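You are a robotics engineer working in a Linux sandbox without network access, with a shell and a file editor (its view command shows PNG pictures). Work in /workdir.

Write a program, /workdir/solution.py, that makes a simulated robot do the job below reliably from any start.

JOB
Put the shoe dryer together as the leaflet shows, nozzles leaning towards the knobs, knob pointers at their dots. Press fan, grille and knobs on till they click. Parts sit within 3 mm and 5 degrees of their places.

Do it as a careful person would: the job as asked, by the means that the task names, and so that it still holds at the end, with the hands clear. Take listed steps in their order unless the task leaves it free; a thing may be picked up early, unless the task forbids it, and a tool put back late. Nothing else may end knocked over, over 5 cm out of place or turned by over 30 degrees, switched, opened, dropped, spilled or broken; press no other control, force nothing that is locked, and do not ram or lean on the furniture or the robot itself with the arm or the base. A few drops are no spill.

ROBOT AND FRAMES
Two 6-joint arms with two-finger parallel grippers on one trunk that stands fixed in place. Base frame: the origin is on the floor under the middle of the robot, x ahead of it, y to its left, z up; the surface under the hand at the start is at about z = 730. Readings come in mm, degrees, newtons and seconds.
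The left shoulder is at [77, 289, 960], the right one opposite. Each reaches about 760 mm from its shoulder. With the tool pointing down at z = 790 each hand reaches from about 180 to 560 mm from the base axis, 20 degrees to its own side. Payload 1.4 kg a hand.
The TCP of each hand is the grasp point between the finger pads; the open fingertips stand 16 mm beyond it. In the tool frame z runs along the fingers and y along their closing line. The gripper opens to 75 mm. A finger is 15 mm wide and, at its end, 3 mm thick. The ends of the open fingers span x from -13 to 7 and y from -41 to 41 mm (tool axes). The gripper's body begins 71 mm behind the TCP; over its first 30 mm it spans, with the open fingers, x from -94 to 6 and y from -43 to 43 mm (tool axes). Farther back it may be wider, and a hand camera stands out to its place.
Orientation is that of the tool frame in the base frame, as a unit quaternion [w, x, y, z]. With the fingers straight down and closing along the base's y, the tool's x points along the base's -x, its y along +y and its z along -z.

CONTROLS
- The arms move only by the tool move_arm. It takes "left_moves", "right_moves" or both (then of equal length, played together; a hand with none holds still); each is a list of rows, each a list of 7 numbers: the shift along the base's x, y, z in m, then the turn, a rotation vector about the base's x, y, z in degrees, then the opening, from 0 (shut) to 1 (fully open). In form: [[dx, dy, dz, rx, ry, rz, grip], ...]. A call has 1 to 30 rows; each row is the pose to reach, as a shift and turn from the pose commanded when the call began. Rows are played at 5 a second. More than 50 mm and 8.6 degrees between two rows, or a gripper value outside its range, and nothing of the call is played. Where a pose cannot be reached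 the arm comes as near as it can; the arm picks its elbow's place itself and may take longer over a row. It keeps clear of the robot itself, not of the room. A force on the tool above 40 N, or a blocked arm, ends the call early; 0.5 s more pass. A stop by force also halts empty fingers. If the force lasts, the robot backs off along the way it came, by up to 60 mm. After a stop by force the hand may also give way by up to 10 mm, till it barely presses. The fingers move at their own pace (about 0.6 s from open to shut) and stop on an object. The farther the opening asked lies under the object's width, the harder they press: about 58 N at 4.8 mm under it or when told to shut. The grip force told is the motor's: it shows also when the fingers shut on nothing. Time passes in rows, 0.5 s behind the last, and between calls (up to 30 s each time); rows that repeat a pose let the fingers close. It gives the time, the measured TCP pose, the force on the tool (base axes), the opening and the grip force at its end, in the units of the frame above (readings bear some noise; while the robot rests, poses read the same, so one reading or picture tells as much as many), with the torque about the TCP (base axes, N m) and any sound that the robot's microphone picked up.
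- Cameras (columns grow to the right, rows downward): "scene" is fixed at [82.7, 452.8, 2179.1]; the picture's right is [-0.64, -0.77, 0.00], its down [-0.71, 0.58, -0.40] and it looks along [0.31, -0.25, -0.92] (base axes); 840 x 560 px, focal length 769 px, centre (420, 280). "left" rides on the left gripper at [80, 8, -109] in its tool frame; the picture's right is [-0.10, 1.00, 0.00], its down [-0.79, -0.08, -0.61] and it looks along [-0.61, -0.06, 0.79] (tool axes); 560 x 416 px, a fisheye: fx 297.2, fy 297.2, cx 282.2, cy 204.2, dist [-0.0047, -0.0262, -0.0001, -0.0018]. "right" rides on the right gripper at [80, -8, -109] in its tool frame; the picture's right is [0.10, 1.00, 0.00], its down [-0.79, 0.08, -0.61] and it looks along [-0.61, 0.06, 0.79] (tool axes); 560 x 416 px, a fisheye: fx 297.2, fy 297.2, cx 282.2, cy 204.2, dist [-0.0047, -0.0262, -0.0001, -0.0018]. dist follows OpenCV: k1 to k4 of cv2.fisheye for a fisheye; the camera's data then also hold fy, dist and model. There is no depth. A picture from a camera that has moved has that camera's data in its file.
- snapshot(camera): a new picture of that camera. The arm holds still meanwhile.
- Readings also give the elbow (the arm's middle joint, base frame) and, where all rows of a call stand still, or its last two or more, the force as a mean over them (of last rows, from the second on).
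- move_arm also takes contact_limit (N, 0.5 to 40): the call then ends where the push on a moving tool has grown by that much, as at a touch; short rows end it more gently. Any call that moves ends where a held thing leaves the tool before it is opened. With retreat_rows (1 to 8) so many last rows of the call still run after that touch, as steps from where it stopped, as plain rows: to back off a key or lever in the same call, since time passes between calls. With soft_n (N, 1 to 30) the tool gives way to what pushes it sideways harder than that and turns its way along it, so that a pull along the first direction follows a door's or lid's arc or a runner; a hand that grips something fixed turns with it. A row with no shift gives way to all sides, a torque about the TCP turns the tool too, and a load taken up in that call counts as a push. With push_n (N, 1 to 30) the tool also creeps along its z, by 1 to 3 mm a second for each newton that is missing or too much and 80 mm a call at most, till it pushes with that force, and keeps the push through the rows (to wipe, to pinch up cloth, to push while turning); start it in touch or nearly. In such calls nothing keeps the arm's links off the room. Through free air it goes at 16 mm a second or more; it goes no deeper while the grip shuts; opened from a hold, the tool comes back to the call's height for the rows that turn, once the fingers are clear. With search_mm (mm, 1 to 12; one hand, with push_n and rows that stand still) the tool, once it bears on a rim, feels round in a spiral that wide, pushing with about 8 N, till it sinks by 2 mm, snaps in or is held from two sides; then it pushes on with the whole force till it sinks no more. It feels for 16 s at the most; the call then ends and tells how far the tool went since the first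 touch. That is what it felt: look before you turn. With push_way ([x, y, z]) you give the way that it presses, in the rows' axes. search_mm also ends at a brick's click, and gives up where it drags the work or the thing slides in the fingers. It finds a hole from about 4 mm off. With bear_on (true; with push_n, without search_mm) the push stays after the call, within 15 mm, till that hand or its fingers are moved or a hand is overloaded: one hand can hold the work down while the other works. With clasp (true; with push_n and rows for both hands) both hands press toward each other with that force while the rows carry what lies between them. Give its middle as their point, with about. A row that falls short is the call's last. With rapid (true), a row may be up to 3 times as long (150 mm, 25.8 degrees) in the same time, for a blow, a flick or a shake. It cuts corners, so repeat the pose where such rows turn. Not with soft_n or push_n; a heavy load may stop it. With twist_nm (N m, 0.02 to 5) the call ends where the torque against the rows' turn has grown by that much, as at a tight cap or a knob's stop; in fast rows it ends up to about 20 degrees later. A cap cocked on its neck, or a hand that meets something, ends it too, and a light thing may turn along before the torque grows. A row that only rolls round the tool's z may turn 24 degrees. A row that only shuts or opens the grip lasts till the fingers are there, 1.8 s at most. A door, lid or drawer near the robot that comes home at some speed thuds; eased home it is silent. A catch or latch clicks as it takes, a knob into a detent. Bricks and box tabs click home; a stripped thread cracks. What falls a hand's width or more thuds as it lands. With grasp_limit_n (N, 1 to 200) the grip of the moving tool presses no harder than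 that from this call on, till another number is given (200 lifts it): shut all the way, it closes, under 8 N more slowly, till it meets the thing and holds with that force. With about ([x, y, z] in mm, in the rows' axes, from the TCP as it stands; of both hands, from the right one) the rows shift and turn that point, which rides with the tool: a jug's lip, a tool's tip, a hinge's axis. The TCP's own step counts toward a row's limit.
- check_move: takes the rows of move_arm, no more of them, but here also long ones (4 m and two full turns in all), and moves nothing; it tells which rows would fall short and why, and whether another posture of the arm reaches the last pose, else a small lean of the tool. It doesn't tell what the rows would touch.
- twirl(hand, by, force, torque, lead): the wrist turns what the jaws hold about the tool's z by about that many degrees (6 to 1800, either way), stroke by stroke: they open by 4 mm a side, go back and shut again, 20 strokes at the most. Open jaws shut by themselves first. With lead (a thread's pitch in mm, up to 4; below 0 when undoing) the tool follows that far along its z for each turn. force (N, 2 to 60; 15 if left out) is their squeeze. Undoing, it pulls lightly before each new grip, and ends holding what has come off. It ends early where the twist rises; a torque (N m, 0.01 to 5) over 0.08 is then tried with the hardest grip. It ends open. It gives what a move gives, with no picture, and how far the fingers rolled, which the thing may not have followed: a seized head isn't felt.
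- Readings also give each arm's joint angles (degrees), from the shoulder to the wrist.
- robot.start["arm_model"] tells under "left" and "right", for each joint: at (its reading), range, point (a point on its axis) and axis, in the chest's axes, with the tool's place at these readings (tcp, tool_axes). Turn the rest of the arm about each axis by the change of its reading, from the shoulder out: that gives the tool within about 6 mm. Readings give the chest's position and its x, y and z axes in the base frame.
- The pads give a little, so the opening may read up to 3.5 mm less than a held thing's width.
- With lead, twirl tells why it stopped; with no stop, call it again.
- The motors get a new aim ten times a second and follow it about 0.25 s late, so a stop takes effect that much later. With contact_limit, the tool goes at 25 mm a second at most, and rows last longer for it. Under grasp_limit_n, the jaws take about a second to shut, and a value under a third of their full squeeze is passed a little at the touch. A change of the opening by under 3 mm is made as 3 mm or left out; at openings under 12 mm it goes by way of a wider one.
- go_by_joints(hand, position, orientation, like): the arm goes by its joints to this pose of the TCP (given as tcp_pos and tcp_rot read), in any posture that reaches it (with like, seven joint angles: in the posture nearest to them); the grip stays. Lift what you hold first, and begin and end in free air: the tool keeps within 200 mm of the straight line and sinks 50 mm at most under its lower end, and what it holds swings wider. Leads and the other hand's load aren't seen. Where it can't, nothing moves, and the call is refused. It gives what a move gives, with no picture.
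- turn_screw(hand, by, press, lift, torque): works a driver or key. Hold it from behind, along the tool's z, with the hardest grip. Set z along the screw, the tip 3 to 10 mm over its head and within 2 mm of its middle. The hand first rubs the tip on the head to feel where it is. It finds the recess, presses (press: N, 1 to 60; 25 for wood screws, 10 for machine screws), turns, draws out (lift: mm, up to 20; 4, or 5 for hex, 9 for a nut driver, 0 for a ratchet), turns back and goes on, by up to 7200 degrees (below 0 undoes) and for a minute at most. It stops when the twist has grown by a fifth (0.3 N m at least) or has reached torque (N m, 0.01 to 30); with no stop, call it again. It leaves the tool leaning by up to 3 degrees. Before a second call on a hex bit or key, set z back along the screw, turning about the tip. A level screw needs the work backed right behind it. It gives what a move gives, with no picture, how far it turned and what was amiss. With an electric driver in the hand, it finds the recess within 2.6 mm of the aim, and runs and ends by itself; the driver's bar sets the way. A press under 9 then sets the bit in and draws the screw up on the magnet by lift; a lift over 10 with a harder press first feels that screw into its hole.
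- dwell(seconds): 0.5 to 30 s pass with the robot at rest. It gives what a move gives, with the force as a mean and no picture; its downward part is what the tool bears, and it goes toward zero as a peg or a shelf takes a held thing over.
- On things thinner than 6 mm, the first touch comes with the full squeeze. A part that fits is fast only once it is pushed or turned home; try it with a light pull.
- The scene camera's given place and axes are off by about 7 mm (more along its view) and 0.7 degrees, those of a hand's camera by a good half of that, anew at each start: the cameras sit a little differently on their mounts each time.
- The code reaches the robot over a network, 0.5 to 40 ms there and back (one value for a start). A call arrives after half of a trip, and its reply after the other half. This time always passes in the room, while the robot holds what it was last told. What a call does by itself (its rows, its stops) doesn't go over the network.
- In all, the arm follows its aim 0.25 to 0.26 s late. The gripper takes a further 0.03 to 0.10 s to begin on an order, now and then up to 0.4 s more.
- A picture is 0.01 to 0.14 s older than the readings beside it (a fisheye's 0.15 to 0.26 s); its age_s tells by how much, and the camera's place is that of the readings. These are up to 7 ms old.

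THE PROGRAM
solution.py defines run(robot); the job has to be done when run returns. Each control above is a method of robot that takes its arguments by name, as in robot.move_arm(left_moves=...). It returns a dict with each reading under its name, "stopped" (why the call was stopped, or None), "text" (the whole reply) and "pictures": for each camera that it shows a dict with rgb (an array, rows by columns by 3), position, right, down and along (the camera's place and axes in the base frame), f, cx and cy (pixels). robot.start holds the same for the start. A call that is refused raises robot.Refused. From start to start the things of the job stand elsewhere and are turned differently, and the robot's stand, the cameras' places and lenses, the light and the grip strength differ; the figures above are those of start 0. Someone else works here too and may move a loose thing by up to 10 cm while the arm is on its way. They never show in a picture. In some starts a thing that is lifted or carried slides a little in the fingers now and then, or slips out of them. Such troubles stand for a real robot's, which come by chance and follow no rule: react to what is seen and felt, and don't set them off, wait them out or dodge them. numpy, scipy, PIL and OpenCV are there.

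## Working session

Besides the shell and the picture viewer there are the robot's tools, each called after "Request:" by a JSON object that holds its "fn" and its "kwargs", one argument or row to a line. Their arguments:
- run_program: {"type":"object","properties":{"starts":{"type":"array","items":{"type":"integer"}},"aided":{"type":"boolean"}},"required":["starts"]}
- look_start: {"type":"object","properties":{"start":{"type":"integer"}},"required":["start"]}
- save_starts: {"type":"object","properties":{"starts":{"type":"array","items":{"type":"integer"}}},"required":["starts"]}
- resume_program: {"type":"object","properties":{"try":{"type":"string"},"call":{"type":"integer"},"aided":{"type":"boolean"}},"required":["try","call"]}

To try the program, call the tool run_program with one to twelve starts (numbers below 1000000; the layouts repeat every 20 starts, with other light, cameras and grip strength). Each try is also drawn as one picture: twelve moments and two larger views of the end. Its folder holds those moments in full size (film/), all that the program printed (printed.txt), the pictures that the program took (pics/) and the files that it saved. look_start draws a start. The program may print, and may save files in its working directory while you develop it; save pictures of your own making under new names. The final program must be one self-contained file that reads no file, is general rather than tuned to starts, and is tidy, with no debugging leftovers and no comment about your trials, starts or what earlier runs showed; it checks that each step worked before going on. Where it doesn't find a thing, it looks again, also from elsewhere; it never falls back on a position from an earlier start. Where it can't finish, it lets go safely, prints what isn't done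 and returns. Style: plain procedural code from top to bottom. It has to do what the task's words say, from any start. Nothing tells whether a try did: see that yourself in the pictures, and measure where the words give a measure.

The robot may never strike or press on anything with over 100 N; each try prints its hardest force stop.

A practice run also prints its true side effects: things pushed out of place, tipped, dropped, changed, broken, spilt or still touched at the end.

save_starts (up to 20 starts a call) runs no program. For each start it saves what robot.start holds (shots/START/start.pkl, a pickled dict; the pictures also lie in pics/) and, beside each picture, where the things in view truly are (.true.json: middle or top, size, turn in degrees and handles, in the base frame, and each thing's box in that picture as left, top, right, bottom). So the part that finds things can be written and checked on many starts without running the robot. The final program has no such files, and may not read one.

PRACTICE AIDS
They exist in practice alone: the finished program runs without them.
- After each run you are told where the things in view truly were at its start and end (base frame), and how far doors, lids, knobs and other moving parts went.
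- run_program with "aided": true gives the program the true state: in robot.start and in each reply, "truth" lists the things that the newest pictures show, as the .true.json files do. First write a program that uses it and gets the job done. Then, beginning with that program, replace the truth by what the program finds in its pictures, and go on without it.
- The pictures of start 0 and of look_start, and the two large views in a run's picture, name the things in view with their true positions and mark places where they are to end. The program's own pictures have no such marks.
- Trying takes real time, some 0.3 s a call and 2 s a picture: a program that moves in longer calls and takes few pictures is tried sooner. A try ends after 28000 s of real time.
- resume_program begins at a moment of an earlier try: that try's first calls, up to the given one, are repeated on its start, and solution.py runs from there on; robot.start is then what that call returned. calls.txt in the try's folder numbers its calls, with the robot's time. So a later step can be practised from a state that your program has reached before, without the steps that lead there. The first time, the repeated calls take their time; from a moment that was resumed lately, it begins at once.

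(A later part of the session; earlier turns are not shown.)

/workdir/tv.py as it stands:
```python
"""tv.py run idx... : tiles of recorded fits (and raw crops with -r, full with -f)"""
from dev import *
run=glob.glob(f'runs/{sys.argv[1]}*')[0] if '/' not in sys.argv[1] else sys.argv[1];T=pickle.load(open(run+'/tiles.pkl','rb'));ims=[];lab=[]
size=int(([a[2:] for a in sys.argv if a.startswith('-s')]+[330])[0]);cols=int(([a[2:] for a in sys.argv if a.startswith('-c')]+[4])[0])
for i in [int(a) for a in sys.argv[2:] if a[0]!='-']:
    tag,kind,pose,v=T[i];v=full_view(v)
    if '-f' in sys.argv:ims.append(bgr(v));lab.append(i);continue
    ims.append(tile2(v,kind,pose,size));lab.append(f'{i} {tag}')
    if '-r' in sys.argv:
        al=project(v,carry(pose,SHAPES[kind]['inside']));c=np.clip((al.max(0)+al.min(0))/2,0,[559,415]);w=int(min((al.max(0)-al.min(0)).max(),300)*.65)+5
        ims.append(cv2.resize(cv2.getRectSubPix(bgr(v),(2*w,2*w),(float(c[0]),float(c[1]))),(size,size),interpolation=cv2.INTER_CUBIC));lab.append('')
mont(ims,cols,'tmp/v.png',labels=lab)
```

Request:
{"fn": "run_program", "kwargs": {
  "starts": [62,63,67,74,61,64,66,68],
  "aided": true
}}

```text
start 62: the program ran to its end; ended at 2363 s after 1102 calls; force stops 0; side effects: none; picture: runs/031_start62/film.png
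truly, at the start (base frame, mm): long duct middle [452.0, 417.0, 744.0], turned 5.0 degrees; dryer nozzle middle [598.0, -280.0, 754.0], turned -89.0 degrees; long duct middle [574.0, 31.0, 744.0], turned 40.0 degrees; dryer nozzle middle [475.0, -399.0, 786.0], turned -90.0 degrees; long duct middle [542.0, -6.0, 781.0], turned 146.0 degrees; dryer nozzle middle [403.0, -338.0, 784.0], turned -75.0 degrees; long duct middle [280.0, 429.0, 744.0], turned 179.0 degrees; dryer nozzle middle [325.0, -378.0, 784.0], turned 175.0 degrees; short duct middle [276.0, -12.0, 780.0], turned -70.0 degrees; charcoal cartridge middle [261.0, 243.0, 763.0], turned -71.0 degrees; short duct middle [345.0, 211.0, 780.0], turned -58.0 degrees; charcoal cartridge middle [520.0, 127.0, 763.0], turned 20.0 degrees; dust filter middle [229.0, -399.0, 748.0], turned -97.0 degrees; heat knob middle [213.0, -5.0, 750.0], turned 149.0 degrees; timer knob middle [216.0, -90.0, 750.0], turned -160.0 degrees; fan wheel middle [247.0, -218.0, 753.0], turned -141.0 degrees
truly, at the end (base frame, mm): long duct middle [350.0, 39.0, 832.0], turned -90.0 degrees; dryer nozzle middle [434.0, 38.0, 969.0], turned -88.0 degrees; long duct middle [448.0, -157.0, 832.0], turned 90.0 degrees; dryer nozzle middle [434.0, -157.0, 969.0], turned -89.0 degrees; long duct middle [448.0, 39.0, 832.0], turned 90.0 degrees; dryer nozzle middle [337.0, 39.0, 909.0], turned -90.0 degrees; long duct middle [350.0, -157.0, 832.0], turned 90.0 degrees; dryer nozzle middle [337.0, -157.0, 909.0], turned -90.0 degrees; short duct middle [448.0, -157.0, 905.0], turned -89.0 degrees; charcoal cartridge middle [416.0, -117.0, 793.0], turned -90.0 degrees; short duct middle [448.0, 39.0, 905.0], turned -89.0 degrees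; charcoal cartridge middle [416.0, 0.0, 793.0], turned -90.0 degrees; dust filter middle [420.0, -58.0, 796.0], turned 85.0 degrees; heat knob middle [342.0, -27.0, 808.0], turned -89.0 degrees; timer knob middle [342.0, -91.0, 808.0], turned -90.0 degrees; fan grille middle [420.0, -59.0, 808.0], turned -156.0 degrees
The shoe dryer is put together.
1103 calls 2291 s

start 63: the program ran to its end; ended at 2186 s after 1195 calls; force stops 0; side effects: none; picture: runs/031_start63/film.png
truly, at the start (base frame, mm): long duct middle [644.0, 387.0, 781.0], turned -16.0 degrees; dryer nozzle middle [543.0, -250.0, 784.0], turned 90.0 degrees; long duct middle [663.0, 309.0, 748.0], turned 132.0 degrees; dryer nozzle middle [618.0, -294.0, 784.0], turned 4.0 degrees; dryer nozzle middle [467.0, -218.0, 784.0], turned 92.0 degrees; long duct middle [492.0, 469.0, 748.0], turned -100.0 degrees; dryer nozzle middle [456.0, -293.0, 784.0], turned 38.0 degrees; short duct middle [444.0, 222.0, 780.0], turned -171.0 degrees; charcoal cartridge middle [458.0, 328.0, 763.0], turned -15.0 degrees; short duct middle [535.0, 239.0, 781.0], turned -134.0 degrees; charcoal cartridge middle [316.0, 261.0, 763.0], turned -43.0 degrees; dust filter middle [344.0, -384.0, 748.0], turned 76.0 degrees; heat knob middle [328.0, 27.0, 750.0], turned -64.0 degrees; timer knob middle [290.0, -66.0, 742.0], turned 79.0 degrees; fan wheel middle [670.0, -204.0, 742.0], turned 83.0 degrees; fan grille middle [368.0, 186.0, 754.0], turned -90.0 degrees
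truly, at the end (base frame, mm): long duct middle [450.0, 89.0, 832.0], turned -90.0 degrees; dryer nozzle middle [535.0, -106.0, 969.0], turned -91.0 degrees; long duct middle [548.0, -107.0, 832.0], turned 90.0 degrees; dryer nozzle middle [436.0, -107.0, 909.0], turned -91.0 degrees; long duct middle [450.0, -107.0, 832.0], turned 89.0 degrees; dryer nozzle middle [535.0, 89.0, 969.0], turned -89.0 degrees; long duct middle [548.0, 89.0, 832.0], turned 90.0 degrees; dryer nozzle middle [436.0, 89.0, 909.0], turned -90.0 degrees; short duct middle [548.0, 89.0, 905.0], turned -89.0 degrees; charcoal cartridge middle [516.0, -66.0, 793.0], turned -90.0 degrees; short duct middle [549.0, -107.0, 905.0], turned -90.0 degrees; charcoal cartridge middle [516.0, 49.0, 793.0], turned -90.0 degrees; dust filter middle [520.0, -9.0, 796.0], turned 170.0 degrees; heat knob middle [442.0, 23.0, 808.0], turned -91.0 degrees; timer knob middle [442.0, -41.0, 808.0], turned -91.0 degrees; fan grille middle [520.0, -9.0, 808.0], turned -60.0 degrees
A move was refused: row 1 steps farther than a row can; nothing moved
The shoe dryer is put together.
1195 calls 1931 s

start 67: the program ran to its end; ended at 2211 s after 1125 calls; force stops 0; side effects: none; picture: runs/031_start67/film.png
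truly, at the start (base frame, mm): long duct middle [593.0, 399.0, 781.0], turned 96.0 degrees; dryer nozzle middle [610.0, -157.0, 773.0], turned 147.0 degrees; long duct middle [401.0, 284.0, 793.0], turned 19.0 degrees; dryer nozzle middle [530.0, -312.0, 747.0], turned 91.0 degrees; long duct middle [282.0, 137.0, 792.0], turned -157.0 degrees; dryer nozzle middle [430.0, -124.0, 786.0], turned -90.0 degrees; long duct middle [379.0, 470.0, 792.0], turned 71.0 degrees; dryer nozzle middle [430.0, -249.0, 786.0], turned -90.0 degrees; short duct middle [486.0, 345.0, 781.0], turned 130.0 degrees; charcoal cartridge middle [386.0, 414.0, 763.0], turned 111.0 degrees; short duct middle [642.0, 125.0, 748.0], turned 169.0 degrees; charcoal cartridge middle [380.0, 340.0, 763.0], turned 176.0 degrees; dust filter middle [349.0, -288.0, 748.0], turned -5.0 degrees; heat knob middle [337.0, 206.0, 750.0], turned 73.0 degrees; timer knob middle [339.0, 39.0, 750.0], turned -173.0 degrees; fan wheel middle [605.0, -7.0, 742.0], turned -131.0 degrees
truly, at the end (base frame, mm): long duct middle [498.0, -7.0, 832.0], turned 90.0 degrees; dryer nozzle middle [386.0, 189.0, 909.0], turned -89.0 degrees; long duct middle [400.0, -7.0, 832.0], turned -90.0 degrees; dryer nozzle middle [386.0, -7.0, 909.0], turned -90.0 degrees; long duct middle [400.0, 189.0, 832.0], turned -89.0 degrees; dryer nozzle middle [484.0, 190.0, 969.0], turned -90.0 degrees; long duct middle [498.0, 189.0, 832.0], turned 90.0 degrees; dryer nozzle middle [485.0, -7.0, 969.0], turned -90.0 degrees; short duct middle [498.0, 190.0, 905.0], turned 90.0 degrees; charcoal cartridge middle [466.0, 149.0, 793.0], turned 90.0 degrees; short duct middle [498.0, -7.0, 905.0], turned -90.0 degrees; charcoal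 cartridge middle [466.0, 34.0, 793.0], turned -90.0 degrees; dust filter middle [469.0, 91.0, 796.0], turned 4.0 degrees; heat knob middle [392.0, 123.0, 808.0], turned -93.0 degrees; timer knob middle [392.0, 59.0, 808.0], turned -89.0 degrees; fan grille middle [470.0, 91.0, 808.0], turned 89.0 degrees
The shoe dryer is put together.
1126 calls 1989 s

start 74: the program ran to its end; ended at 1892 s after 1015 calls; force stops 0; side effects: none; picture: runs/031_start74/film.png
truly, at the start (base frame, mm): long duct middle [635.0, 430.0, 781.0], turned -91.0 degrees; dryer nozzle middle [647.0, -97.0, 773.0], turned 165.0 degrees; long duct middle [672.0, 341.0, 760.0], turned 147.0 degrees; dryer nozzle middle [663.0, -258.0, 773.0], turned 30.0 degrees; long duct middle [618.0, 212.0, 792.0], turned -179.0 degrees; dryer nozzle middle [545.0, -138.0, 784.0], turned 75.0 degrees; long duct middle [437.0, 529.0, 744.0], turned -151.0 degrees; dryer nozzle middle [476.0, -232.0, 784.0], turned -38.0 degrees; short duct middle [661.0, 159.0, 753.0], turned 175.0 degrees; charcoal cartridge middle [342.0, 422.0, 763.0], turned 1.0 degrees; short duct middle [493.0, 236.0, 782.0], turned -90.0 degrees; charcoal cartridge middle [370.0, 94.0, 763.0], turned 55.0 degrees; dust filter middle [396.0, -329.0, 748.0], turned 160.0 degrees; heat knob middle [322.0, 102.0, 750.0], turned 28.0 degrees; timer knob middle [369.0, 33.0, 750.0], turned -111.0 degrees; fan wheel middle [297.0, -151.0, 752.0], turned 179.0 degrees
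truly, at the end (base frame, mm): long duct middle [548.0, 140.0, 832.0], turned -90.0 degrees; dryer nozzle middle [534.0, 139.0, 969.0], turned -89.0 degrees; long duct middle [450.0, -57.0, 832.0], turned -90.0 degrees; dryer nozzle middle [436.0, 139.0, 909.0], turned -88.0 degrees; long duct middle [450.0, 139.0, 832.0], turned 91.0 degrees; dryer nozzle middle [534.0, -57.0, 969.0], turned -90.0 degrees; long duct middle [548.0, -57.0, 832.0], turned 90.0 degrees; dryer nozzle middle [437.0, -57.0, 909.0], turned -90.0 degrees; short duct middle [547.0, -57.0, 905.0], turned -90.0 degrees; charcoal cartridge middle [515.0, 100.0, 793.0], turned -90.0 degrees; short duct middle [547.0, 140.0, 905.0], turned -89.0 degrees; charcoal cartridge middle [516.0, -17.0, 793.0], turned 91.0 degrees; dust filter middle [519.0, 41.0, 796.0], turned -141.0 degrees; heat knob middle [442.0, 73.0, 808.0], turned -92.0 degrees; timer knob middle [442.0, 9.0, 808.0], turned -91.0 degrees; fan grille middle [520.0, 41.0, 808.0], turned -146.0 degrees
The shoe dryer is put together.
1016 calls 1643 s

start 61: the program ran to its end; ended at 1811 s after 995 calls; force stops 1, the hardest at 46 N; side effects: none; picture: runs/031_start61/film.png
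truly, at the start (base frame, mm): long duct middle [544.0, 508.0, 744.0], turned -177.0 degrees; dryer nozzle middle [588.0, -165.0, 773.0], turned -135.0 degrees; long duct middle [403.0, 256.0, 793.0], turned -80.0 degrees; dryer nozzle middle [626.0, -246.0, 773.0], turned 14.0 degrees; long duct middle [592.0, 332.0, 781.0], turned 48.0 degrees; dryer nozzle middle [395.0, -173.0, 752.0], turned -163.0 degrees; long duct middle [377.0, 506.0, 744.0], turned 23.0 degrees; dryer nozzle middle [498.0, -331.0, 784.0], turned 51.0 degrees; short duct middle [489.0, 245.0, 781.0], turned -1.0 degrees; charcoal cartridge middle [260.0, 386.0, 763.0], turned -91.0 degrees; short duct middle [592.0, 146.0, 769.0], turned -139.0 degrees; charcoal cartridge middle [481.0, 315.0, 763.0], turned 12.0 degrees; dust filter middle [274.0, -279.0, 748.0], turned -120.0 degrees; heat knob middle [281.0, 128.0, 750.0], turned 23.0 degrees; timer knob middle [287.0, -43.0, 750.0], turned 137.0 degrees; fan wheel middle [497.0, -244.0, 753.0], turned 103.0 degrees
truly, at the end (base frame, mm): long duct middle [498.0, -57.0, 832.0], turned 90.0 degrees; dryer nozzle middle [485.0, 139.0, 969.0], turned -87.0 degrees; long duct middle [400.0, 139.0, 832.0], turned -89.0 degrees; dryer nozzle middle [387.0, -57.0, 909.0], turned -90.0 degrees; long duct middle [400.0, -57.0, 832.0], turned -90.0 degrees; dryer nozzle middle [484.0, -57.0, 969.0], turned -90.0 degrees; long duct middle [498.0, 139.0, 832.0], turned -89.0 degrees; dryer nozzle middle [387.0, 139.0, 909.0], turned -89.0 degrees; short duct middle [497.0, -57.0, 905.0], turned 90.0 degrees; charcoal cartridge middle [466.0, -17.0, 793.0], turned 90.0 degrees; short duct middle [498.0, 139.0, 905.0], turned -88.0 degrees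; charcoal cartridge middle [466.0, 99.0, 793.0], turned -90.0 degrees; dust filter middle [470.0, 41.0, 796.0], turned -43.0 degrees; heat knob middle [392.0, 73.0, 808.0], turned -91.0 degrees; timer knob middle [392.0, 9.0, 808.0], turned -90.0 degrees; fan grille middle [470.0, 41.0, 808.0], turned 51.0 degrees
The shoe dryer is put together.
996 calls 1663 s

start 64: the program ran to its end; ended at 1521 s after 862 calls; force stops 0; side effects: none; picture: runs/031_start64/film.png
truly, at the start (base frame, mm): long duct middle [608.0, 430.0, 781.0], turned 87.0 degrees; dryer nozzle middle [525.0, -174.0, 786.0], turned -90.0 degrees; long duct middle [528.0, 311.0, 794.0], turned -90.0 degrees; dryer nozzle middle [551.0, -239.0, 784.0], turned -68.0 degrees; long duct middle [659.0, 70.0, 748.0], turned 22.0 degrees; dryer nozzle middle [351.0, -177.0, 784.0], turned 24.0 degrees; long duct middle [382.0, 360.0, 792.0], turned 111.0 degrees; dryer nozzle middle [430.0, -299.0, 786.0], turned -90.0 degrees; short duct middle [314.0, 92.0, 780.0], turned -96.0 degrees; charcoal cartridge middle [281.0, 371.0, 763.0], turned 156.0 degrees; short duct middle [608.0, 324.0, 769.0], turned -105.0 degrees; charcoal cartridge middle [609.0, 262.0, 752.0], turned -133.0 degrees; dust filter middle [258.0, -288.0, 748.0], turned 135.0 degrees; heat knob middle [230.0, 124.0, 742.0], turned -94.0 degrees; timer knob middle [268.0, -72.0, 750.0], turned -160.0 degrees; fan wheel middle [256.0, -167.0, 753.0], turned 6.0 degrees
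truly, at the end (base frame, mm): long duct middle [400.0, -57.0, 832.0], turned 90.0 degrees; dryer nozzle middle [485.0, 139.0, 969.0], turned -90.0 degrees; long duct middle [498.0, 139.0, 832.0], turned -90.0 degrees; dryer nozzle middle [484.0, -58.0, 969.0], turned -90.0 degrees; long duct middle [498.0, -57.0, 832.0], turned 90.0 degrees; dryer nozzle middle [387.0, -57.0, 909.0], turned -90.0 degrees; long duct middle [400.0, 139.0, 832.0], turned 90.0 degrees; dryer nozzle middle [386.0, 139.0, 909.0], turned -89.0 degrees; short duct middle [497.0, -58.0, 905.0], turned -90.0 degrees; charcoal cartridge middle [466.0, 100.0, 793.0], turned 90.0 degrees; short duct middle [498.0, 140.0, 905.0], turned -90.0 degrees; charcoal cartridge middle [466.0, -16.0, 793.0], turned 90.0 degrees; dust filter middle [470.0, 41.0, 796.0], turned -148.0 degrees; heat knob middle [392.0, 73.0, 808.0], turned -92.0 degrees; timer knob middle [392.0, 9.0, 808.0], turned -92.0 degrees; fan grille middle [470.0, 41.0, 808.0], turned -107.0 degrees
The shoe dryer is put together.
863 calls 1451 s

start 66: the program ran to its end; ended at 1263 s after 736 calls; force stops 0; side effects: none; picture: runs/031_start66/film.png
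truly, at the start (base frame, mm): long duct middle [579.0, 466.0, 748.0], turned 118.0 degrees; dryer nozzle middle [662.0, -221.0, 773.0], turned -125.0 degrees; long duct middle [578.0, 261.0, 794.0], turned -90.0 degrees; dryer nozzle middle [648.0, -335.0, 773.0], turned 179.0 degrees; long duct middle [322.0, 273.0, 792.0], turned 50.0 degrees; dryer nozzle middle [480.0, -272.0, 784.0], turned 175.0 degrees; long duct middle [386.0, 380.0, 792.0], turned 125.0 degrees; dryer nozzle middle [530.0, -386.0, 784.0], turned -12.0 degrees; short duct middle [642.0, 197.0, 769.0], turned 14.0 degrees; charcoal cartridge middle [329.0, 375.0, 763.0], turned -28.0 degrees; short duct middle [659.0, 34.0, 769.0], turned 38.0 degrees; charcoal cartridge middle [429.0, 203.0, 763.0], turned -14.0 degrees; dust filter middle [354.0, -382.0, 748.0], turned -80.0 degrees; heat knob middle [307.0, 57.0, 750.0], turned -79.0 degrees; timer knob middle [336.0, -136.0, 750.0], turned 64.0 degrees; fan wheel middle [378.0, -209.0, 753.0], turned -90.0 degrees
truly, at the end (base frame, mm): long duct middle [548.0, -107.0, 832.0], turned 90.0 degrees; dryer nozzle middle [534.0, 88.0, 969.0], turned -87.0 degrees; long duct middle [548.0, 89.0, 832.0], turned -89.0 degrees; dryer nozzle middle [436.0, 89.0, 909.0], turned -89.0 degrees; long duct middle [450.0, 89.0, 832.0], turned 91.0 degrees; dryer nozzle middle [436.0, -107.0, 909.0], turned -90.0 degrees; long duct middle [450.0, -107.0, 832.0], turned 90.0 degrees; dryer nozzle middle [534.0, -108.0, 969.0], turned -89.0 degrees; short duct middle [548.0, -108.0, 905.0], turned -89.0 degrees; charcoal cartridge middle [516.0, 49.0, 793.0], turned -90.0 degrees; short duct middle [548.0, 89.0, 905.0], turned 93.0 degrees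; charcoal cartridge middle [516.0, -67.0, 793.0], turned -90.0 degrees; dust filter middle [520.0, -10.0, 796.0], turned -36.0 degrees; heat knob middle [442.0, 23.0, 808.0], turned -90.0 degrees; timer knob middle [442.0, -41.0, 808.0], turned -90.0 degrees; fan grille middle [520.0, -9.0, 808.0], turned 137.0 degrees
The shoe dryer is put together.
737 calls 1205 s

start 68: the program ran to its end; ended at 1499 s after 846 calls; force stops 0; side effects: none; picture: runs/031_start68/film.png
truly, at the start (base frame, mm): long duct middle [573.0, 364.0, 754.0], turned -85.0 degrees; dryer nozzle middle [560.0, -163.0, 773.0], turned -148.0 degrees; long duct middle [552.0, 202.0, 781.0], turned 126.0 degrees; dryer nozzle middle [517.0, -279.0, 761.0], turned -87.0 degrees; long duct middle [351.0, 212.0, 792.0], turned 92.0 degrees; dryer nozzle middle [375.0, -238.0, 784.0], turned 71.0 degrees; long duct middle [287.0, 510.0, 748.0], turned 58.0 degrees; dryer nozzle middle [418.0, -319.0, 784.0], turned -89.0 degrees; short duct middle [604.0, 76.0, 744.0], turned 66.0 degrees; charcoal cartridge middle [328.0, 401.0, 763.0], turned 44.0 degrees; short duct middle [330.0, 309.0, 780.0], turned -91.0 degrees; charcoal cartridge middle [258.0, 316.0, 763.0], turned -164.0 degrees; dust filter middle [254.0, -337.0, 748.0], turned -62.0 degrees; heat knob middle [285.0, 84.0, 750.0], turned -95.0 degrees; timer knob middle [267.0, -77.0, 750.0], turned -57.0 degrees; fan wheel middle [307.0, -149.0, 753.0], turned -117.0 degrees
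truly, at the end (base frame, mm): long duct middle [350.0, -57.0, 832.0], turned -90.0 degrees; dryer nozzle middle [435.0, 139.0, 969.0], turned -89.0 degrees; long duct middle [448.0, 139.0, 832.0], turned 90.0 degrees; dryer nozzle middle [336.0, -57.0, 909.0], turned -91.0 degrees; long duct middle [350.0, 139.0, 832.0], turned 90.0 degrees; dryer nozzle middle [336.0, 139.0, 909.0], turned -90.0 degrees; long duct middle [448.0, -57.0, 832.0], turned 90.0 degrees; dryer nozzle middle [434.0, -58.0, 969.0], turned -90.0 degrees; short duct middle [447.0, -58.0, 905.0], turned 90.0 degrees; charcoal cartridge middle [416.0, -17.0, 793.0], turned -90.0 degrees; short duct middle [448.0, 140.0, 905.0], turned -90.0 degrees; charcoal cartridge middle [416.0, 99.0, 793.0], turned -90.0 degrees; dust filter middle [419.0, 41.0, 796.0], turned 176.0 degrees; heat knob middle [342.0, 73.0, 808.0], turned -90.0 degrees; timer knob middle [342.0, 9.0, 808.0], turned -92.0 degrees; fan grille middle [420.0, 41.0, 808.0], turned 154.0 degrees
The shoe dryer is put together.
847 calls 1413 s
```

```bash
cd /workdir; for s in 62 63 67 74; do python3 sm.py 031_start$s | cut -c1-260; done
```

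```text
== runs/031_start62
ca r @222 [-139,302,-37] z1.0 sk0 sl35: s12
SLIDE heat knob left [-186.4 54.2 -49.9] [20.0 34.6 0.0] [-0.0 -0.4 -0.9] 265 closer#27(q-0.35,e40,t179/0) closer#28(q-0.40,e40,t179/0) found
SLIDE long duct left [-119.1 488.4 -55.7] [-6.9 -39.4 0.0] [-0.0 0.0 -1.0] 507
SLIDE long duct left [-128.0 446.8 -54.6] [19.7 -3.5 0.0] [0.0 0.0 -1.0] 520 closer#66(q0.14,e9) closer#67(q0.18,e8) found
lo> l @551 [53,476,-56] z-0.0 sk0 sl105: load#70(q0.08) load#71(q0.16)
lo r @587 [-150,-44,-46] z0.0 sk0 sl50: load#75(q-0.09) s1
lo> l @614 [-96,445,-55] z0.0 sk0 sl80: load#81(q0.01) load#82(q0.08) closer#83(q0.43) closer#84(q0.49)
lo r @654 [-164,14,-44] z0.0 sk0 sl50: check#85(q0.05) closer#87(q0.59)
lo r @679 [-163,14,-45] z-0.0 sk0 sl50: check#88(q-0.03) load#89(q-0.12) NOTPUT load#90(q-0.12) NOTPUT load#91(q-0.11) NOTPUT load#92(q-0.12) NOTPUT load#93(q-0.10) load#94(q-0.11,e3) load#95(q-0.12) closer#96(q0.54)
lo> r @734 [-167,1,-44] z0.0 sk0 sl50: check#98(q0.21) closer#99(q0.54)
lo> r @759 [-168,0,-44] z0.0 sk0 sl55: check#101(q0.10) load#102(q-0.20) NOTPUT load#103(q-0.22) NOTPUT load#104(q-0.20) NOTPUT load#105(q-0.21) NOTPUT load#106(q-0.21)
lo l @842 [78,195,-6] z1.0 sk0 sl30: load#118(q0.67,e3) s1
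no> r @933 [200,-222,-52] z-0.5 sk33 sl125: load#131(q0.38,e3,t125/115) load#132(q0.26,e6,t90/82) load#133(q0.22,e6,t89/82)
plain: fa du gr ca he> he ti lo lo> lo lo> sh sh no no no no
== runs/031_start63
fa r @94 [172,-196,-60] z1.0 sk21 sl40: load#3(q0.37,e3) s1 seat#6(q0.39)
ti> r @293 [-208,-57,-57] z0.0 sk0 sl90: MISSED
ti> l @323 [-209,-58,-58] z0.0 sk21 sl90: slip#38 load#39(q0.19)
lo> l @398 [164,317,-51] z-0.1 sk0 sl125: load#50(q0.65,e8,t109/94) slip#50 load#51(q0.56,e10,t90/75) load#52(q0.69,e10,t90/75) closer#53(q0.58,e5)
lo l @528 [146,396,-19] z1.0 sk0 sl35: load#73(q0.66,e3) load#74(q0.67,e3) s1
lo> l @558 [171,184,-36] z0.5 sk14 sl95: load#77(q0.49,e3) load#79(q0.52,e4)
no> r @668 [119,-280,-11] z1.0 sk21 sl19: load#97(q0.13,e6,t13/0) load#98(q0.19,e9,t3/13) load#99(q0.24,e6,t0/16) s8 load#100(q0.10,e8,t3/13) load#101(q0.15,e7,t1/15) s13 load#102(q0.13,e9,t1/14) load#103(q0.19,e8,t2/14) s6 load#104(q0.21,e8,t1/15) load#105(q0
no> r @915 [-38,-210,-11] z1.0 sk0 sl21: load#125(q0.17)
no l @950 [-89,186,-39] z0.0 sk0 sl58: shut23/20,1N load#129(q0.12)
no> r @984 [38,-241,-11] z1.0 sk0 sl11: closer#138(q-0.13,e26) closer#139(q-0.20,e24,t93/87) found
no r @1031 [-111,-219,-38] z0.1 sk0 sl61: shut22/20,1N load#142(q0.44,e3) load#143(q0.38,e4) s9
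no r @1108 [-14,-341,-9] z1.0 sk0 sl44: s1 seat#154(q0.39)
plain: du gr ca ca he ti lo> lo lo lo sh sh no> no
== runs/031_start67
sh> l @81 [196,34,-52] z-0.0 sk0 sl120: load#1(q0.42,e4)
fa r @120 [156,-99,-60] z1.0 sk0 sl35: load#7(q0.54,e4) s1
ca l @226 [-69,249,-37] z1.0 sk0 sl0: check#22(q-0.10,e27,t1/74) closer#23(q-0.15,e29,t98/74) closer#24(q-0.23,e26,t88/74) found
ca> l @300 [-62,273,-45] z0.3 sk15 sl40: shut0/36,4N MISSED closer#33(q0.19,e16) closer#34(q0.23,e15) found
SLIDE cartridge left [-45.6 282.8 -52.5] [-15.3 12.9 0.0] [0.2 0.1 -1.0] 346
SLIDE cartridge left [-61.7 297.1 -52.3] [0.0 20.0 0.0] [0.2 0.1 -1.0] 358
SLIDE cartridge left [-60.9 310.0 -52.1] [0.0 20.0 0.0] [-0.0 -0.1 -1.0] 370
SLIDE cartridge left [-52.8 321.9 -52.3] [-17.3 -10.0 0.0] [0.1 -0.1 -1.0] 382
ca> l @394 [-58,313,-52] z-0.0 sk0 sl90: load#45(q0.74,e3) slip#45 load#46(q0.71,e4)
ca l @424 [-160,317,-53] z0.0 sk0 sl45: s11 load#53(q0.75,t0/4) s17
lo l @634 [144,308,-19] z1.0 sk0 sl30: load#80(q0.71,e4) s11
lo l @704 [-47,192,-7] z1.0 sk0 sl15: check#90(q0.08,e40,t6/90) closer#91(q0.03,e39,t7/90) closer#92(q0.05,e43,t9/90) found
no> l @905 [-165,-331,-38] z0.3 sk0 sl11: load#122(q0.33,e3) s1
no> l @985 [-164,-150,-40] z0.3 sk0 sl11: load#134(q0.35,e4) s6
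plain: du gr ca he> he ti lo lo lo sh sh no no> no> no no no
== runs/031_start74
gr l @141 [-162,153,-50] z1.0 sk0 sl25: check#10(q-0.13) closer#11(q-0.27) closer#12(q-0.28) found
gr l @183 [-126,206,-50] z1.0 sk0 sl25: s11 s6
ca r @286 [-128,53,-37] z1.0 sk0 sl40: s12
sh> l @634 [164,118,-47] z0.2 sk30 sl110: load#81(q0.71,e3) slip#81
no> r @703 [146,-143,-22] z1.0 sk0 sl59: load#93(q0.70,e4) closer#96(q-0.17,e37) closer#97(q-0.23,e37) found
no l @748 [-74,-214,-39] z0.1 sk0 sl61: shut22/20,1N load#99(q0.19,e3)
no> r @776 [41,-178,-11] z1.0 sk0 sl11: closer#107(q-0.35,e51,t92/70) closer#108(q-0.40,e54,t91/70) found
no> r @830 [-70,-244,-40] z0.3 sk0 sl18: closer#113(q-0.01,e18) closer#114(q-0.04,e20) found
no r @878 [-97,-205,-38] z0.1 sk0 sl58: shut23/20,1N
no> r @911 [162,-294,-22] z1.0 sk0 sl68: check#121(q0.60,e4) shut21/18,0N load#122(q0.76,e4)
no l @942 [-137,-334,-39] z0.1 sk0 sl55: shut22/20,4N s1
plain: fa du ca he he ti lo lo> lo lo lo> lo sh sh no
```

```bash
cd /workdir; for s in 61 64 66 68; do python3 sm.py 031_start$s | cut -c1-260; done; sed -n 125,261p src/m04_arm.py
```

```text
== runs/031_start61
ca l @217 [-188,346,-37] z1.0 sk0 sl25: load#23(q0.74,t0/4) s11 s17
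lo> l @400 [95,466,-56] z-0.0 sk0 sl105: load#47(q0.69,e3) NOTPUT NOTPUT
lo l @490 [-164,27,-46] z-0.0 sk0 sl70: MISSED
lo l @516 [-164,27,-45] z-0.0 sk0 sl50: STOP(force) MISSED
lo l @605 [142,291,-18] z1.0 sk0 sl30: s11
sh l @643 [144,106,-28] z1.0 sk0 sl30: load#80(q0.59,e3) s1
no r @702 [142,-211,-22] z1.0 sk0 sl65: load#92(q0.77,e4) s11
no> r @742 [176,-282,-22] z1.0 sk21 sl0: load#95(q0.33,e4) load#96(q0.32,e5) load#97(q0.38,e5,t1/5) s5
no> r @778 [44,-369,-11] z1.0 sk0 sl65: shut23/20,1N
no> r @808 [-54,-213,-40] z0.3 sk14 sl80: NOTPUT NOTPUT
no> r @858 [-76,-254,-40] z0.3 sk0 sl11: load#115(q0.37,e5) load#116(q0.37,e5) s6
no l @925 [-97,-320,-39] z0.1 sk0 sl55: shut23/20,2N load#124(q0.16) s1
plain: fa du gr ca he ti lo> lo lo lo sh no no
== runs/031_start64
ca l @237 [160,220,-47] z1.0 sk0 sl30: load#24(q0.71,e3) load#26(q0.78,t0/4) s13
SLIDE heat knob left [-217.7 83.8 -57.2] [-20.0 34.6 0.0] [-0.0 -0.2 -1.0] 278 check#28(q0.51,t94/89) closer#29(q-0.32,e32,t100/87) closer#30(q-0.39,e31) found
lo> l @498 [210,29,-52] z-0.0 sk32 sl120: load#61(q0.45,e4,t98/90) load#62(q0.55,t90/81) load#63(q0.53,t90/81)
lo l @598 [159,389,-19] z1.0 sk0 sl30: load#77(q0.61,e4) s6
no r @787 [-14,-340,-9] z1.0 sk0 sl49: load#108(q0.54,t1/5) s1
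plain: fa du gr ca he> he> he> he ti lo lo lo sh sh no> no no no
== runs/031_start66
gr r @147 [-155,190,-50] z1.0 sk0 sl25: s11
sh> l @534 [144,206,-28] z1.0 sk0 sl35: load#70(q0.74,e4)
no r @600 [168,-216,-22] z1.0 sk0 sl55: load#81(q0.50,e3)
plain: fa du ca ca he ti lo lo> lo lo lo sh sh no no no
== runs/031_start68
sh> l @80 [206,34,-56] z-0.0 sk0 sl115: load#1(q0.64,e4) load#2(q0.69,e4) load#3(q0.61,e4)
lo> l @498 [174,323,-45] z0.2 sk0 sl90: check#65(q0.23)
lo> l @517 [174,322,-45] z0.2 sk0 sl115: load#68(q0.50,e3)
sh r @612 [-148,-271,-44] z-0.0 sk0 sl55: load#85(q0.49,t0/4) s9
no> r @649 [164,-209,-22] z1.0 sk14 sl21: s11
no l @692 [-14,-216,-9] z1.0 sk15 sl34: load#93(q0.15) slip#94 s1 seat#96(q0.41)
no r @798 [120,-321,-32] z0.8 sk0 sl17: load#112(q0.62,e4) s6
plain: fa du gr ca ca he ti lo lo> lo lo lo sh no no

    set_calibration(arm, least_squares(misfit, arm['calibration'], x_scale=CALIBRATION_SPREAD, max_nfev=20).x)


def find_fingers(arm, views):
    """Learn where the camera sees the TCP, from the mean of pictures taken with the gripper open."""
    view, edges = dict(views[0], pose=arm['mount']), finger_edges(arm['width'])
    image = np.log(np.mean([view['rgb'] for view in views], (0, 3)) + 10).astype(np.float32)
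    for reach in (8, 5, 3, 2):
        pixels, normals, slopes = edge_geometry(view, edges[:, :3], edges[:, 3:])
        offsets = np.arange(-reach - 1.25, reach + 1.3, 0.5)
        profile = sample(image, pixels[:, None] + offsets[:, None] * normals[:, None])
        offsets = (offsets[3:] + offsets[:-3]) / 2
        found, strength = best_peak(profile[:, :-3] - profile[:, 3:], offsets, np.exp(-0.5 * (offsets / reach) ** 2))
        rows, found = np.hstack([-slopes, 0 * slopes])[strength > 0.12], found[strength > 0.12]
        step, _ = robust_step(rows, found, reach / 4, spread(3, 1), gap(view['pose'], arm['mount']))
        view['pose'] = nudge(view['pose'], step)
    note('fingers', None, arm['name'], None, gap(arm['mount'], view['pose'])[:3], int(np.sum(np.abs(found - rows @ step) < 1)))  # DBG
    if np.sum(np.abs(found - rows @ step) < 1) > len(edges) / 2:
        arm['tcp seen'] = [inv(view['pose'])[:3, 3]]
        calibrate(arm)


def play(world, arm, joint_path, go_on=False):
    """Send the arm through these joint readings, one row each. True if nothing stopped it.

    The rows count from where the arm stands, which cancels its sag; with go_on, from where it was last sent.
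    """
    if not np.isfinite(joint_path).all():
        return False
    poses = links(arm['side'], np.vstack([arm['aim'] if go_on else arm['joints'], joint_path]))[-1]
    rows = [[*(step[:3] / 1000), *step[3:], arm['opening'] / FULL_OPENING] for step in gap(poses[0], poses[1:])]
    try:
        reply = note_readings(world, world['robot'].move_arm(**{arm['name'] + '_moves': np.round(rows, 6).tolist()}))
    except world['robot'].Refused as refusal:
        print('A move was refused:', refusal)
        return False
    note('STOP', None, arm['name'], None, reply['stopped'], tool_now(arm)[:3, 3], arm['force'], [l for l in reply['text'].split('\n') if 'reach' in l][:1]) if reply['stopped'] or 'out of reach' in reply['text'] else 0  # DBG
    arm['aim'] = arm['joints'] if reply['stopped'] else joint_path[-1]
    world['heard'] += re.findall('heard: (.*)', reply['text'])
    return not reply['stopped'] and 'out of reach' not in reply['text']


def follow(world, arm, waypoints, pace=1.0):
    """Go through joint waypoints, easing in and out. True if nothing stopped the arm."""
    corners = np.vstack([arm['joints'], waypoints])
    fine = np.vstack([corners[:1]] + [np.linspace(a, b, 41)[1:] for a, b in zip(corners, corners[1:])])
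    poses = links(arm['side'], fine)[-1]
    steps = gap(poses[:-1], poses[1:])
    effort = np.max([norm(steps[:, :3], axis=1) / 42, norm(steps[:, 3:], axis=1) / 7.5,
                     np.abs(np.diff(fine, axis=0)).max(1) / 9], 0)
    covered = np.concatenate([[0], np.cumsum(effort + 1e-9)]) / pace
    count = int(covered[-1] + 2)
    speeds = np.minimum(np.minimum(np.arange(count) + 1.0, np.arange(count, 0, -1.0) - 0.3), 2)
    marks = np.cumsum(speeds) / speeds.sum() * covered[-1]
    path = np.transpose([np.interp(marks, covered, fine[:, k]) for k in range(6)])
    path = np.vstack([path, path[-1], path[-1]])
    return all(play(world, arm, path[first:first + 30], first > 0) for first in range(0, len(path), 30))


def is_touching(arm):
    """Whether the force read is more than the joints' friction, which shows mostly sideways."""
    return norm(arm['force'] * [1, 1, 1.6]) > 10


def settle(world, arm, pose, way=UP, within=0.5):
    """Bring the tool to rest at the pose from the side of way, so that each joint's friction acts alike each time.

    False if it meets something.
    """
    goal = joints_near(arm, pose)
    back = joints_near(arm, shift(*(6 * way)) @ pose) - goal
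    back = np.copysign(np.maximum(np.abs(back), 2.5 * SLACK), back)
    for _ in range(4):
        if not is_touching(arm) and not play(world, arm, goal + np.outer([1, 1, 0.5, 0.15, 0], back)):
            return False
        if is_touching(arm):
            note('TOUCH', None, arm['name'], None, gap(tool_now(arm), pose), arm['force'])  # DBG
            play(world, arm, [arm['joints']] * 2, True)
            return False
        error = gap(tool_now(arm), pose)
        if norm(np.cross(error[:3], way)) < within and abs(error[:3] @ way) < 2 * within and norm(error[3:]) < within:
            break
    arm['aim'] = arm['joints'] - SLACK * np.sign(back)
    return True


def straight(world, arm, pose, step=10.0):
    """Move the tool along a straight line, so many mm a row. True if nothing stopped it."""
    start = tool_now(arm)
    way = gap(start, pose)
    count = min(int(max(norm(way[:3]) / step, norm(way[3:]) / 3)) + 1, 29)
    shares = np.append(np.arange(1, count + 1) / count, 1)
    return play(world, arm, joints_near(arm, np.array([nudge(start, way * share) for share in shares])))


def leaning(arm, joints, force, point):
    """How far past these joint readings the arm is to be sent to put a force (N) on a kit-frame point."""
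    tool = tool_pose(arm, joints)
    speeds = carry(tool_pose(arm, joints + 0.01 * np.eye(6)) @ inv(tool), [point])[:, 0] - point
    return speeds @ force / 1000 / np.radians(0.01) / STIFFNESS


def set_opening(world, arm, opening):
    arm['opening'] = float(np.clip(opening, 0, FULL_OPENING))
    return play(world, arm, [arm['aim']] * 2, True)


def take_view(world, arm):
    """A picture from the arm's camera, posed by the arm's calibration."""
    picture = world['robot'].snapshot(camera=arm['name'])['pictures'][arm['name']]
    joints = solve_joints(arm['side'], camera_pose(picture) @ inv(arm['given mount']))
    joints = joints if np.abs(joints - arm['joints']).max() < 2 else arm['joints']
    tool = tool_pose(arm, joints)
    view = {'rgb': cv2.GaussianBlur(picture['rgb'].astype(np.float32), (0, 0), 0.6), 'pose': tool @ arm['mount'],
            'focal': np.array([picture['f'], picture['fy']]), 'centre': np.array([picture['cx'], picture['cy']]),
            'dist': picture['dist'], 'joints': joints}
    view['open'] = open_area(view, tool, arm['width'])
    return view


def anchor(arm, view, reaches, screens):
    """Fit the view to the kit's edges and, if they match, learn from it. True if they did."""
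    expected = view['pose']
    information, matched, share = fit_camera(view, reaches, screens)
    if matched < 40 or share < 0.4:
        view['pose'] = expected
        return False
    weights = np.linalg.cholesky(inv(inv(information + spread(15, 4)) + MODEL_ERROR)).T
    arm['sightings'].append((view['joints'], view['pose'], weights))
    calibrate(arm)
    expected = tool_pose(arm, view['joints']) @ arm['mount']
    step = np.linalg.solve(information + inv(MODEL_ERROR), information @ gap(expected, view['pose']))
    view['pose'] = nudge(expected, step)
    return True
```

```bash
cd /workdir; grep -n "#7[0-6]$\|#8[1-9]$\|#9[0-9]$\|#10[0-9]$" runs/031_start62/notes.txt | cut -c1-170 | head -50; python3 tv.py runs/031_start62 70 74 75 85 88 89 -f -s400 -c3
```

```text
215:load long duct [-0.2 0.0 0.5 -0.0 -0.4 0.0] 0.18 0.08  True ERR[0.7 -1.5 -0.4] tilt 89/90 #70
216:load long duct [-0.1 -0.1 0.2 -0.0 0.0 0.0] 0.19 0.16  False ERR[-0.9 -1.0 -1.1] tilt 90/91 #71
217:closer long duct [0.0 -0.3 -0.4 -0.6 1.5 0.1] 0.60 3 ERR[0.1 -0.3 -0.1] tilt 89/90 #72
218:closer long duct [0.0 -0.2 -0.7 -0.1 2.2 -0.2] 0.71 5 ERR[-0.2 -0.2 -0.8] tilt 90/90 #73
221:check long duct [-0.5 0.5 -0.4 0.4 -0.2 0.2] 0.64 0.79 ERR[-0.5 0.4 -1.5] tilt 90/90 #74
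223:load long duct [2.3 0.3 0.4 -0.1 0.2 0.1] 0.13 -0.09  True ERR[-0.3 -0.4 -0.1] tilt 91/90 #75
225:load long duct [1.2 1.5 2.3 -0.5 -0.6 0.6] 0.58 0.61  True ERR[-0.0 -0.1 -0.1] tilt 1/1 #76
236:load long duct [-0.4 0.1 -0.2 0.0 0.0 -0.1] 0.11 0.01  False ERR[-0.7 0.4 -0.8] tilt 90/90 #81
237:load long duct [-0.5 0.1 -0.2 0.0 -0.0 -0.2] 0.19 0.08  False ERR[-0.5 0.5 -1.8] tilt 90/90 #82
238:closer long duct [2.1 -4.2 0.2 -0.2 -3.3 -0.3] 0.43 3 ERR[-0.2 -1.2 0.7] tilt 89/90 #83
239:closer long duct [2.5 -2.6 -1.1 -0.5 -3.2 -0.7] 0.49 5 ERR[-0.1 0.4 -0.5] tilt 89/90 #84
242:check long duct [-0.9 -0.3 -0.6 0.1 0.3 0.2] 0.26 0.05 ERR[-0.8 0.1 -1.1] tilt 89/90 #85
243:closer long duct [-0.3 -0.2 -0.2 0.6 1.9 0.6] 0.67 3 ERR[0.2 0.2 -1.3] tilt 90/90 #86
244:closer long duct [-0.3 0.1 0.1 0.8 2.8 0.5] 0.59 5 ERR[0.1 0.5 -1.4] tilt 90/90 #87
251:check long duct [-0.1 -1.0 -0.6 -0.2 0.3 -0.1] 0.18 -0.03 ERR[-0.1 -0.5 -1.8] tilt 90/90 #88
253:load long duct [1.4 -0.8 0.4 0.0 0.1 -0.1] 0.10 -0.12  False ERR[0.6 -1.7 -0.5] tilt 90/90 #89
255:load long duct [1.6 0.6 0.3 -0.0 0.1 0.0] 0.10 -0.12  False ERR[1.9 -1.4 -1.2] tilt 90/90 #90
257:load long duct [1.4 -0.8 0.4 0.0 0.1 -0.0] 0.10 -0.11  False ERR[-0.0 -1.5 -1.2] tilt 90/90 #91
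259:load long duct [1.4 -0.7 0.4 0.0 0.1 -0.0] 0.11 -0.12  False ERR[0.5 -1.1 -1.3] tilt 90/90 #92
261:load long duct [1.4 -0.7 0.4 0.0 0.1 -0.0] 0.11 -0.10  False ERR[-0.4 -1.1 -1.2] tilt 90/90 #93
263:load long duct [1.5 0.7 0.2 -0.0 0.1 0.1] 0.11 -0.11  False ERR[2.4 -1.7 -0.7] tilt 90/89 #94
264:load long duct [1.5 0.4 0.3 -0.0 0.1 0.0] 0.09 -0.12  True ERR[1.0 -0.4 -0.5] tilt 90/89 #95
265:closer long duct [-1.0 -0.8 -1.4 0.1 -0.8 0.0] 0.54 3 ERR[1.0 0.5 -1.3] tilt 90/90 #96
266:closer long duct [-0.9 -1.0 -1.2 -0.1 -1.7 0.0] 0.70 5 ERR[1.1 0.3 -0.9] tilt 90/90 #97
273:check long duct [-0.3 0.3 -0.5 0.6 0.4 0.0] 0.42 0.21 ERR[0.8 0.5 -1.9] tilt 90/90 #98
274:closer long duct [-0.1 -0.1 0.5 0.2 2.4 -0.2] 0.54 3 ERR[0.7 0.1 -0.7] tilt 90/90 #99
275:closer long duct [-0.2 -0.1 0.5 -0.1 0.7 -0.2] 0.64 5 ERR[0.7 0.1 -0.3] tilt 90/90 #100
282:check long duct [-0.5 0.1 -0.0 0.6 0.2 0.5] 0.32 0.10 ERR[0.6 0.2 -0.9] tilt 90/90 #101
284:load long duct [0.1 0.8 -0.1 -0.0 0.0 0.0] 0.03 -0.20  False ERR[1.0 -2.3 -1.0] tilt 90/90 #102
286:load long duct [0.1 0.9 -0.1 -0.0 0.0 0.1] 0.01 -0.22  False ERR[1.1 -2.3 -1.0] tilt 90/90 #103
288:load long duct [0.1 0.9 -0.1 -0.0 0.0 0.0] 0.03 -0.20  False ERR[1.2 -2.1 -0.9] tilt 90/90 #104
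290:load long duct [0.1 0.9 -0.1 -0.0 0.0 0.0] 0.02 -0.21  False ERR[1.4 -2.1 -0.8] tilt 90/90 #105
292:load long duct [0.1 1.0 -0.1 -0.0 0.0 0.0] 0.03 -0.21  False ERR[1.7 -2.0 -0.6] tilt 90/90 #106
294:load long duct [1.3 -0.1 1.5 0.0 -0.3 0.1] 0.57 0.67  True ERR[-1.2 -0.3 0.8] tilt 89/89 #107
295:load long duct [0.1 0.1 0.0 0.0 0.2 0.1] 0.56 0.69  False ERR[-0.5 -2.1 1.5] tilt 90/90 #108
296:closer long duct [-2.0 2.2 0.4 0.9 -1.4 -0.0] 0.79 3 ERR[-0.0 -1.1 0.8] tilt 90/90 #109
```

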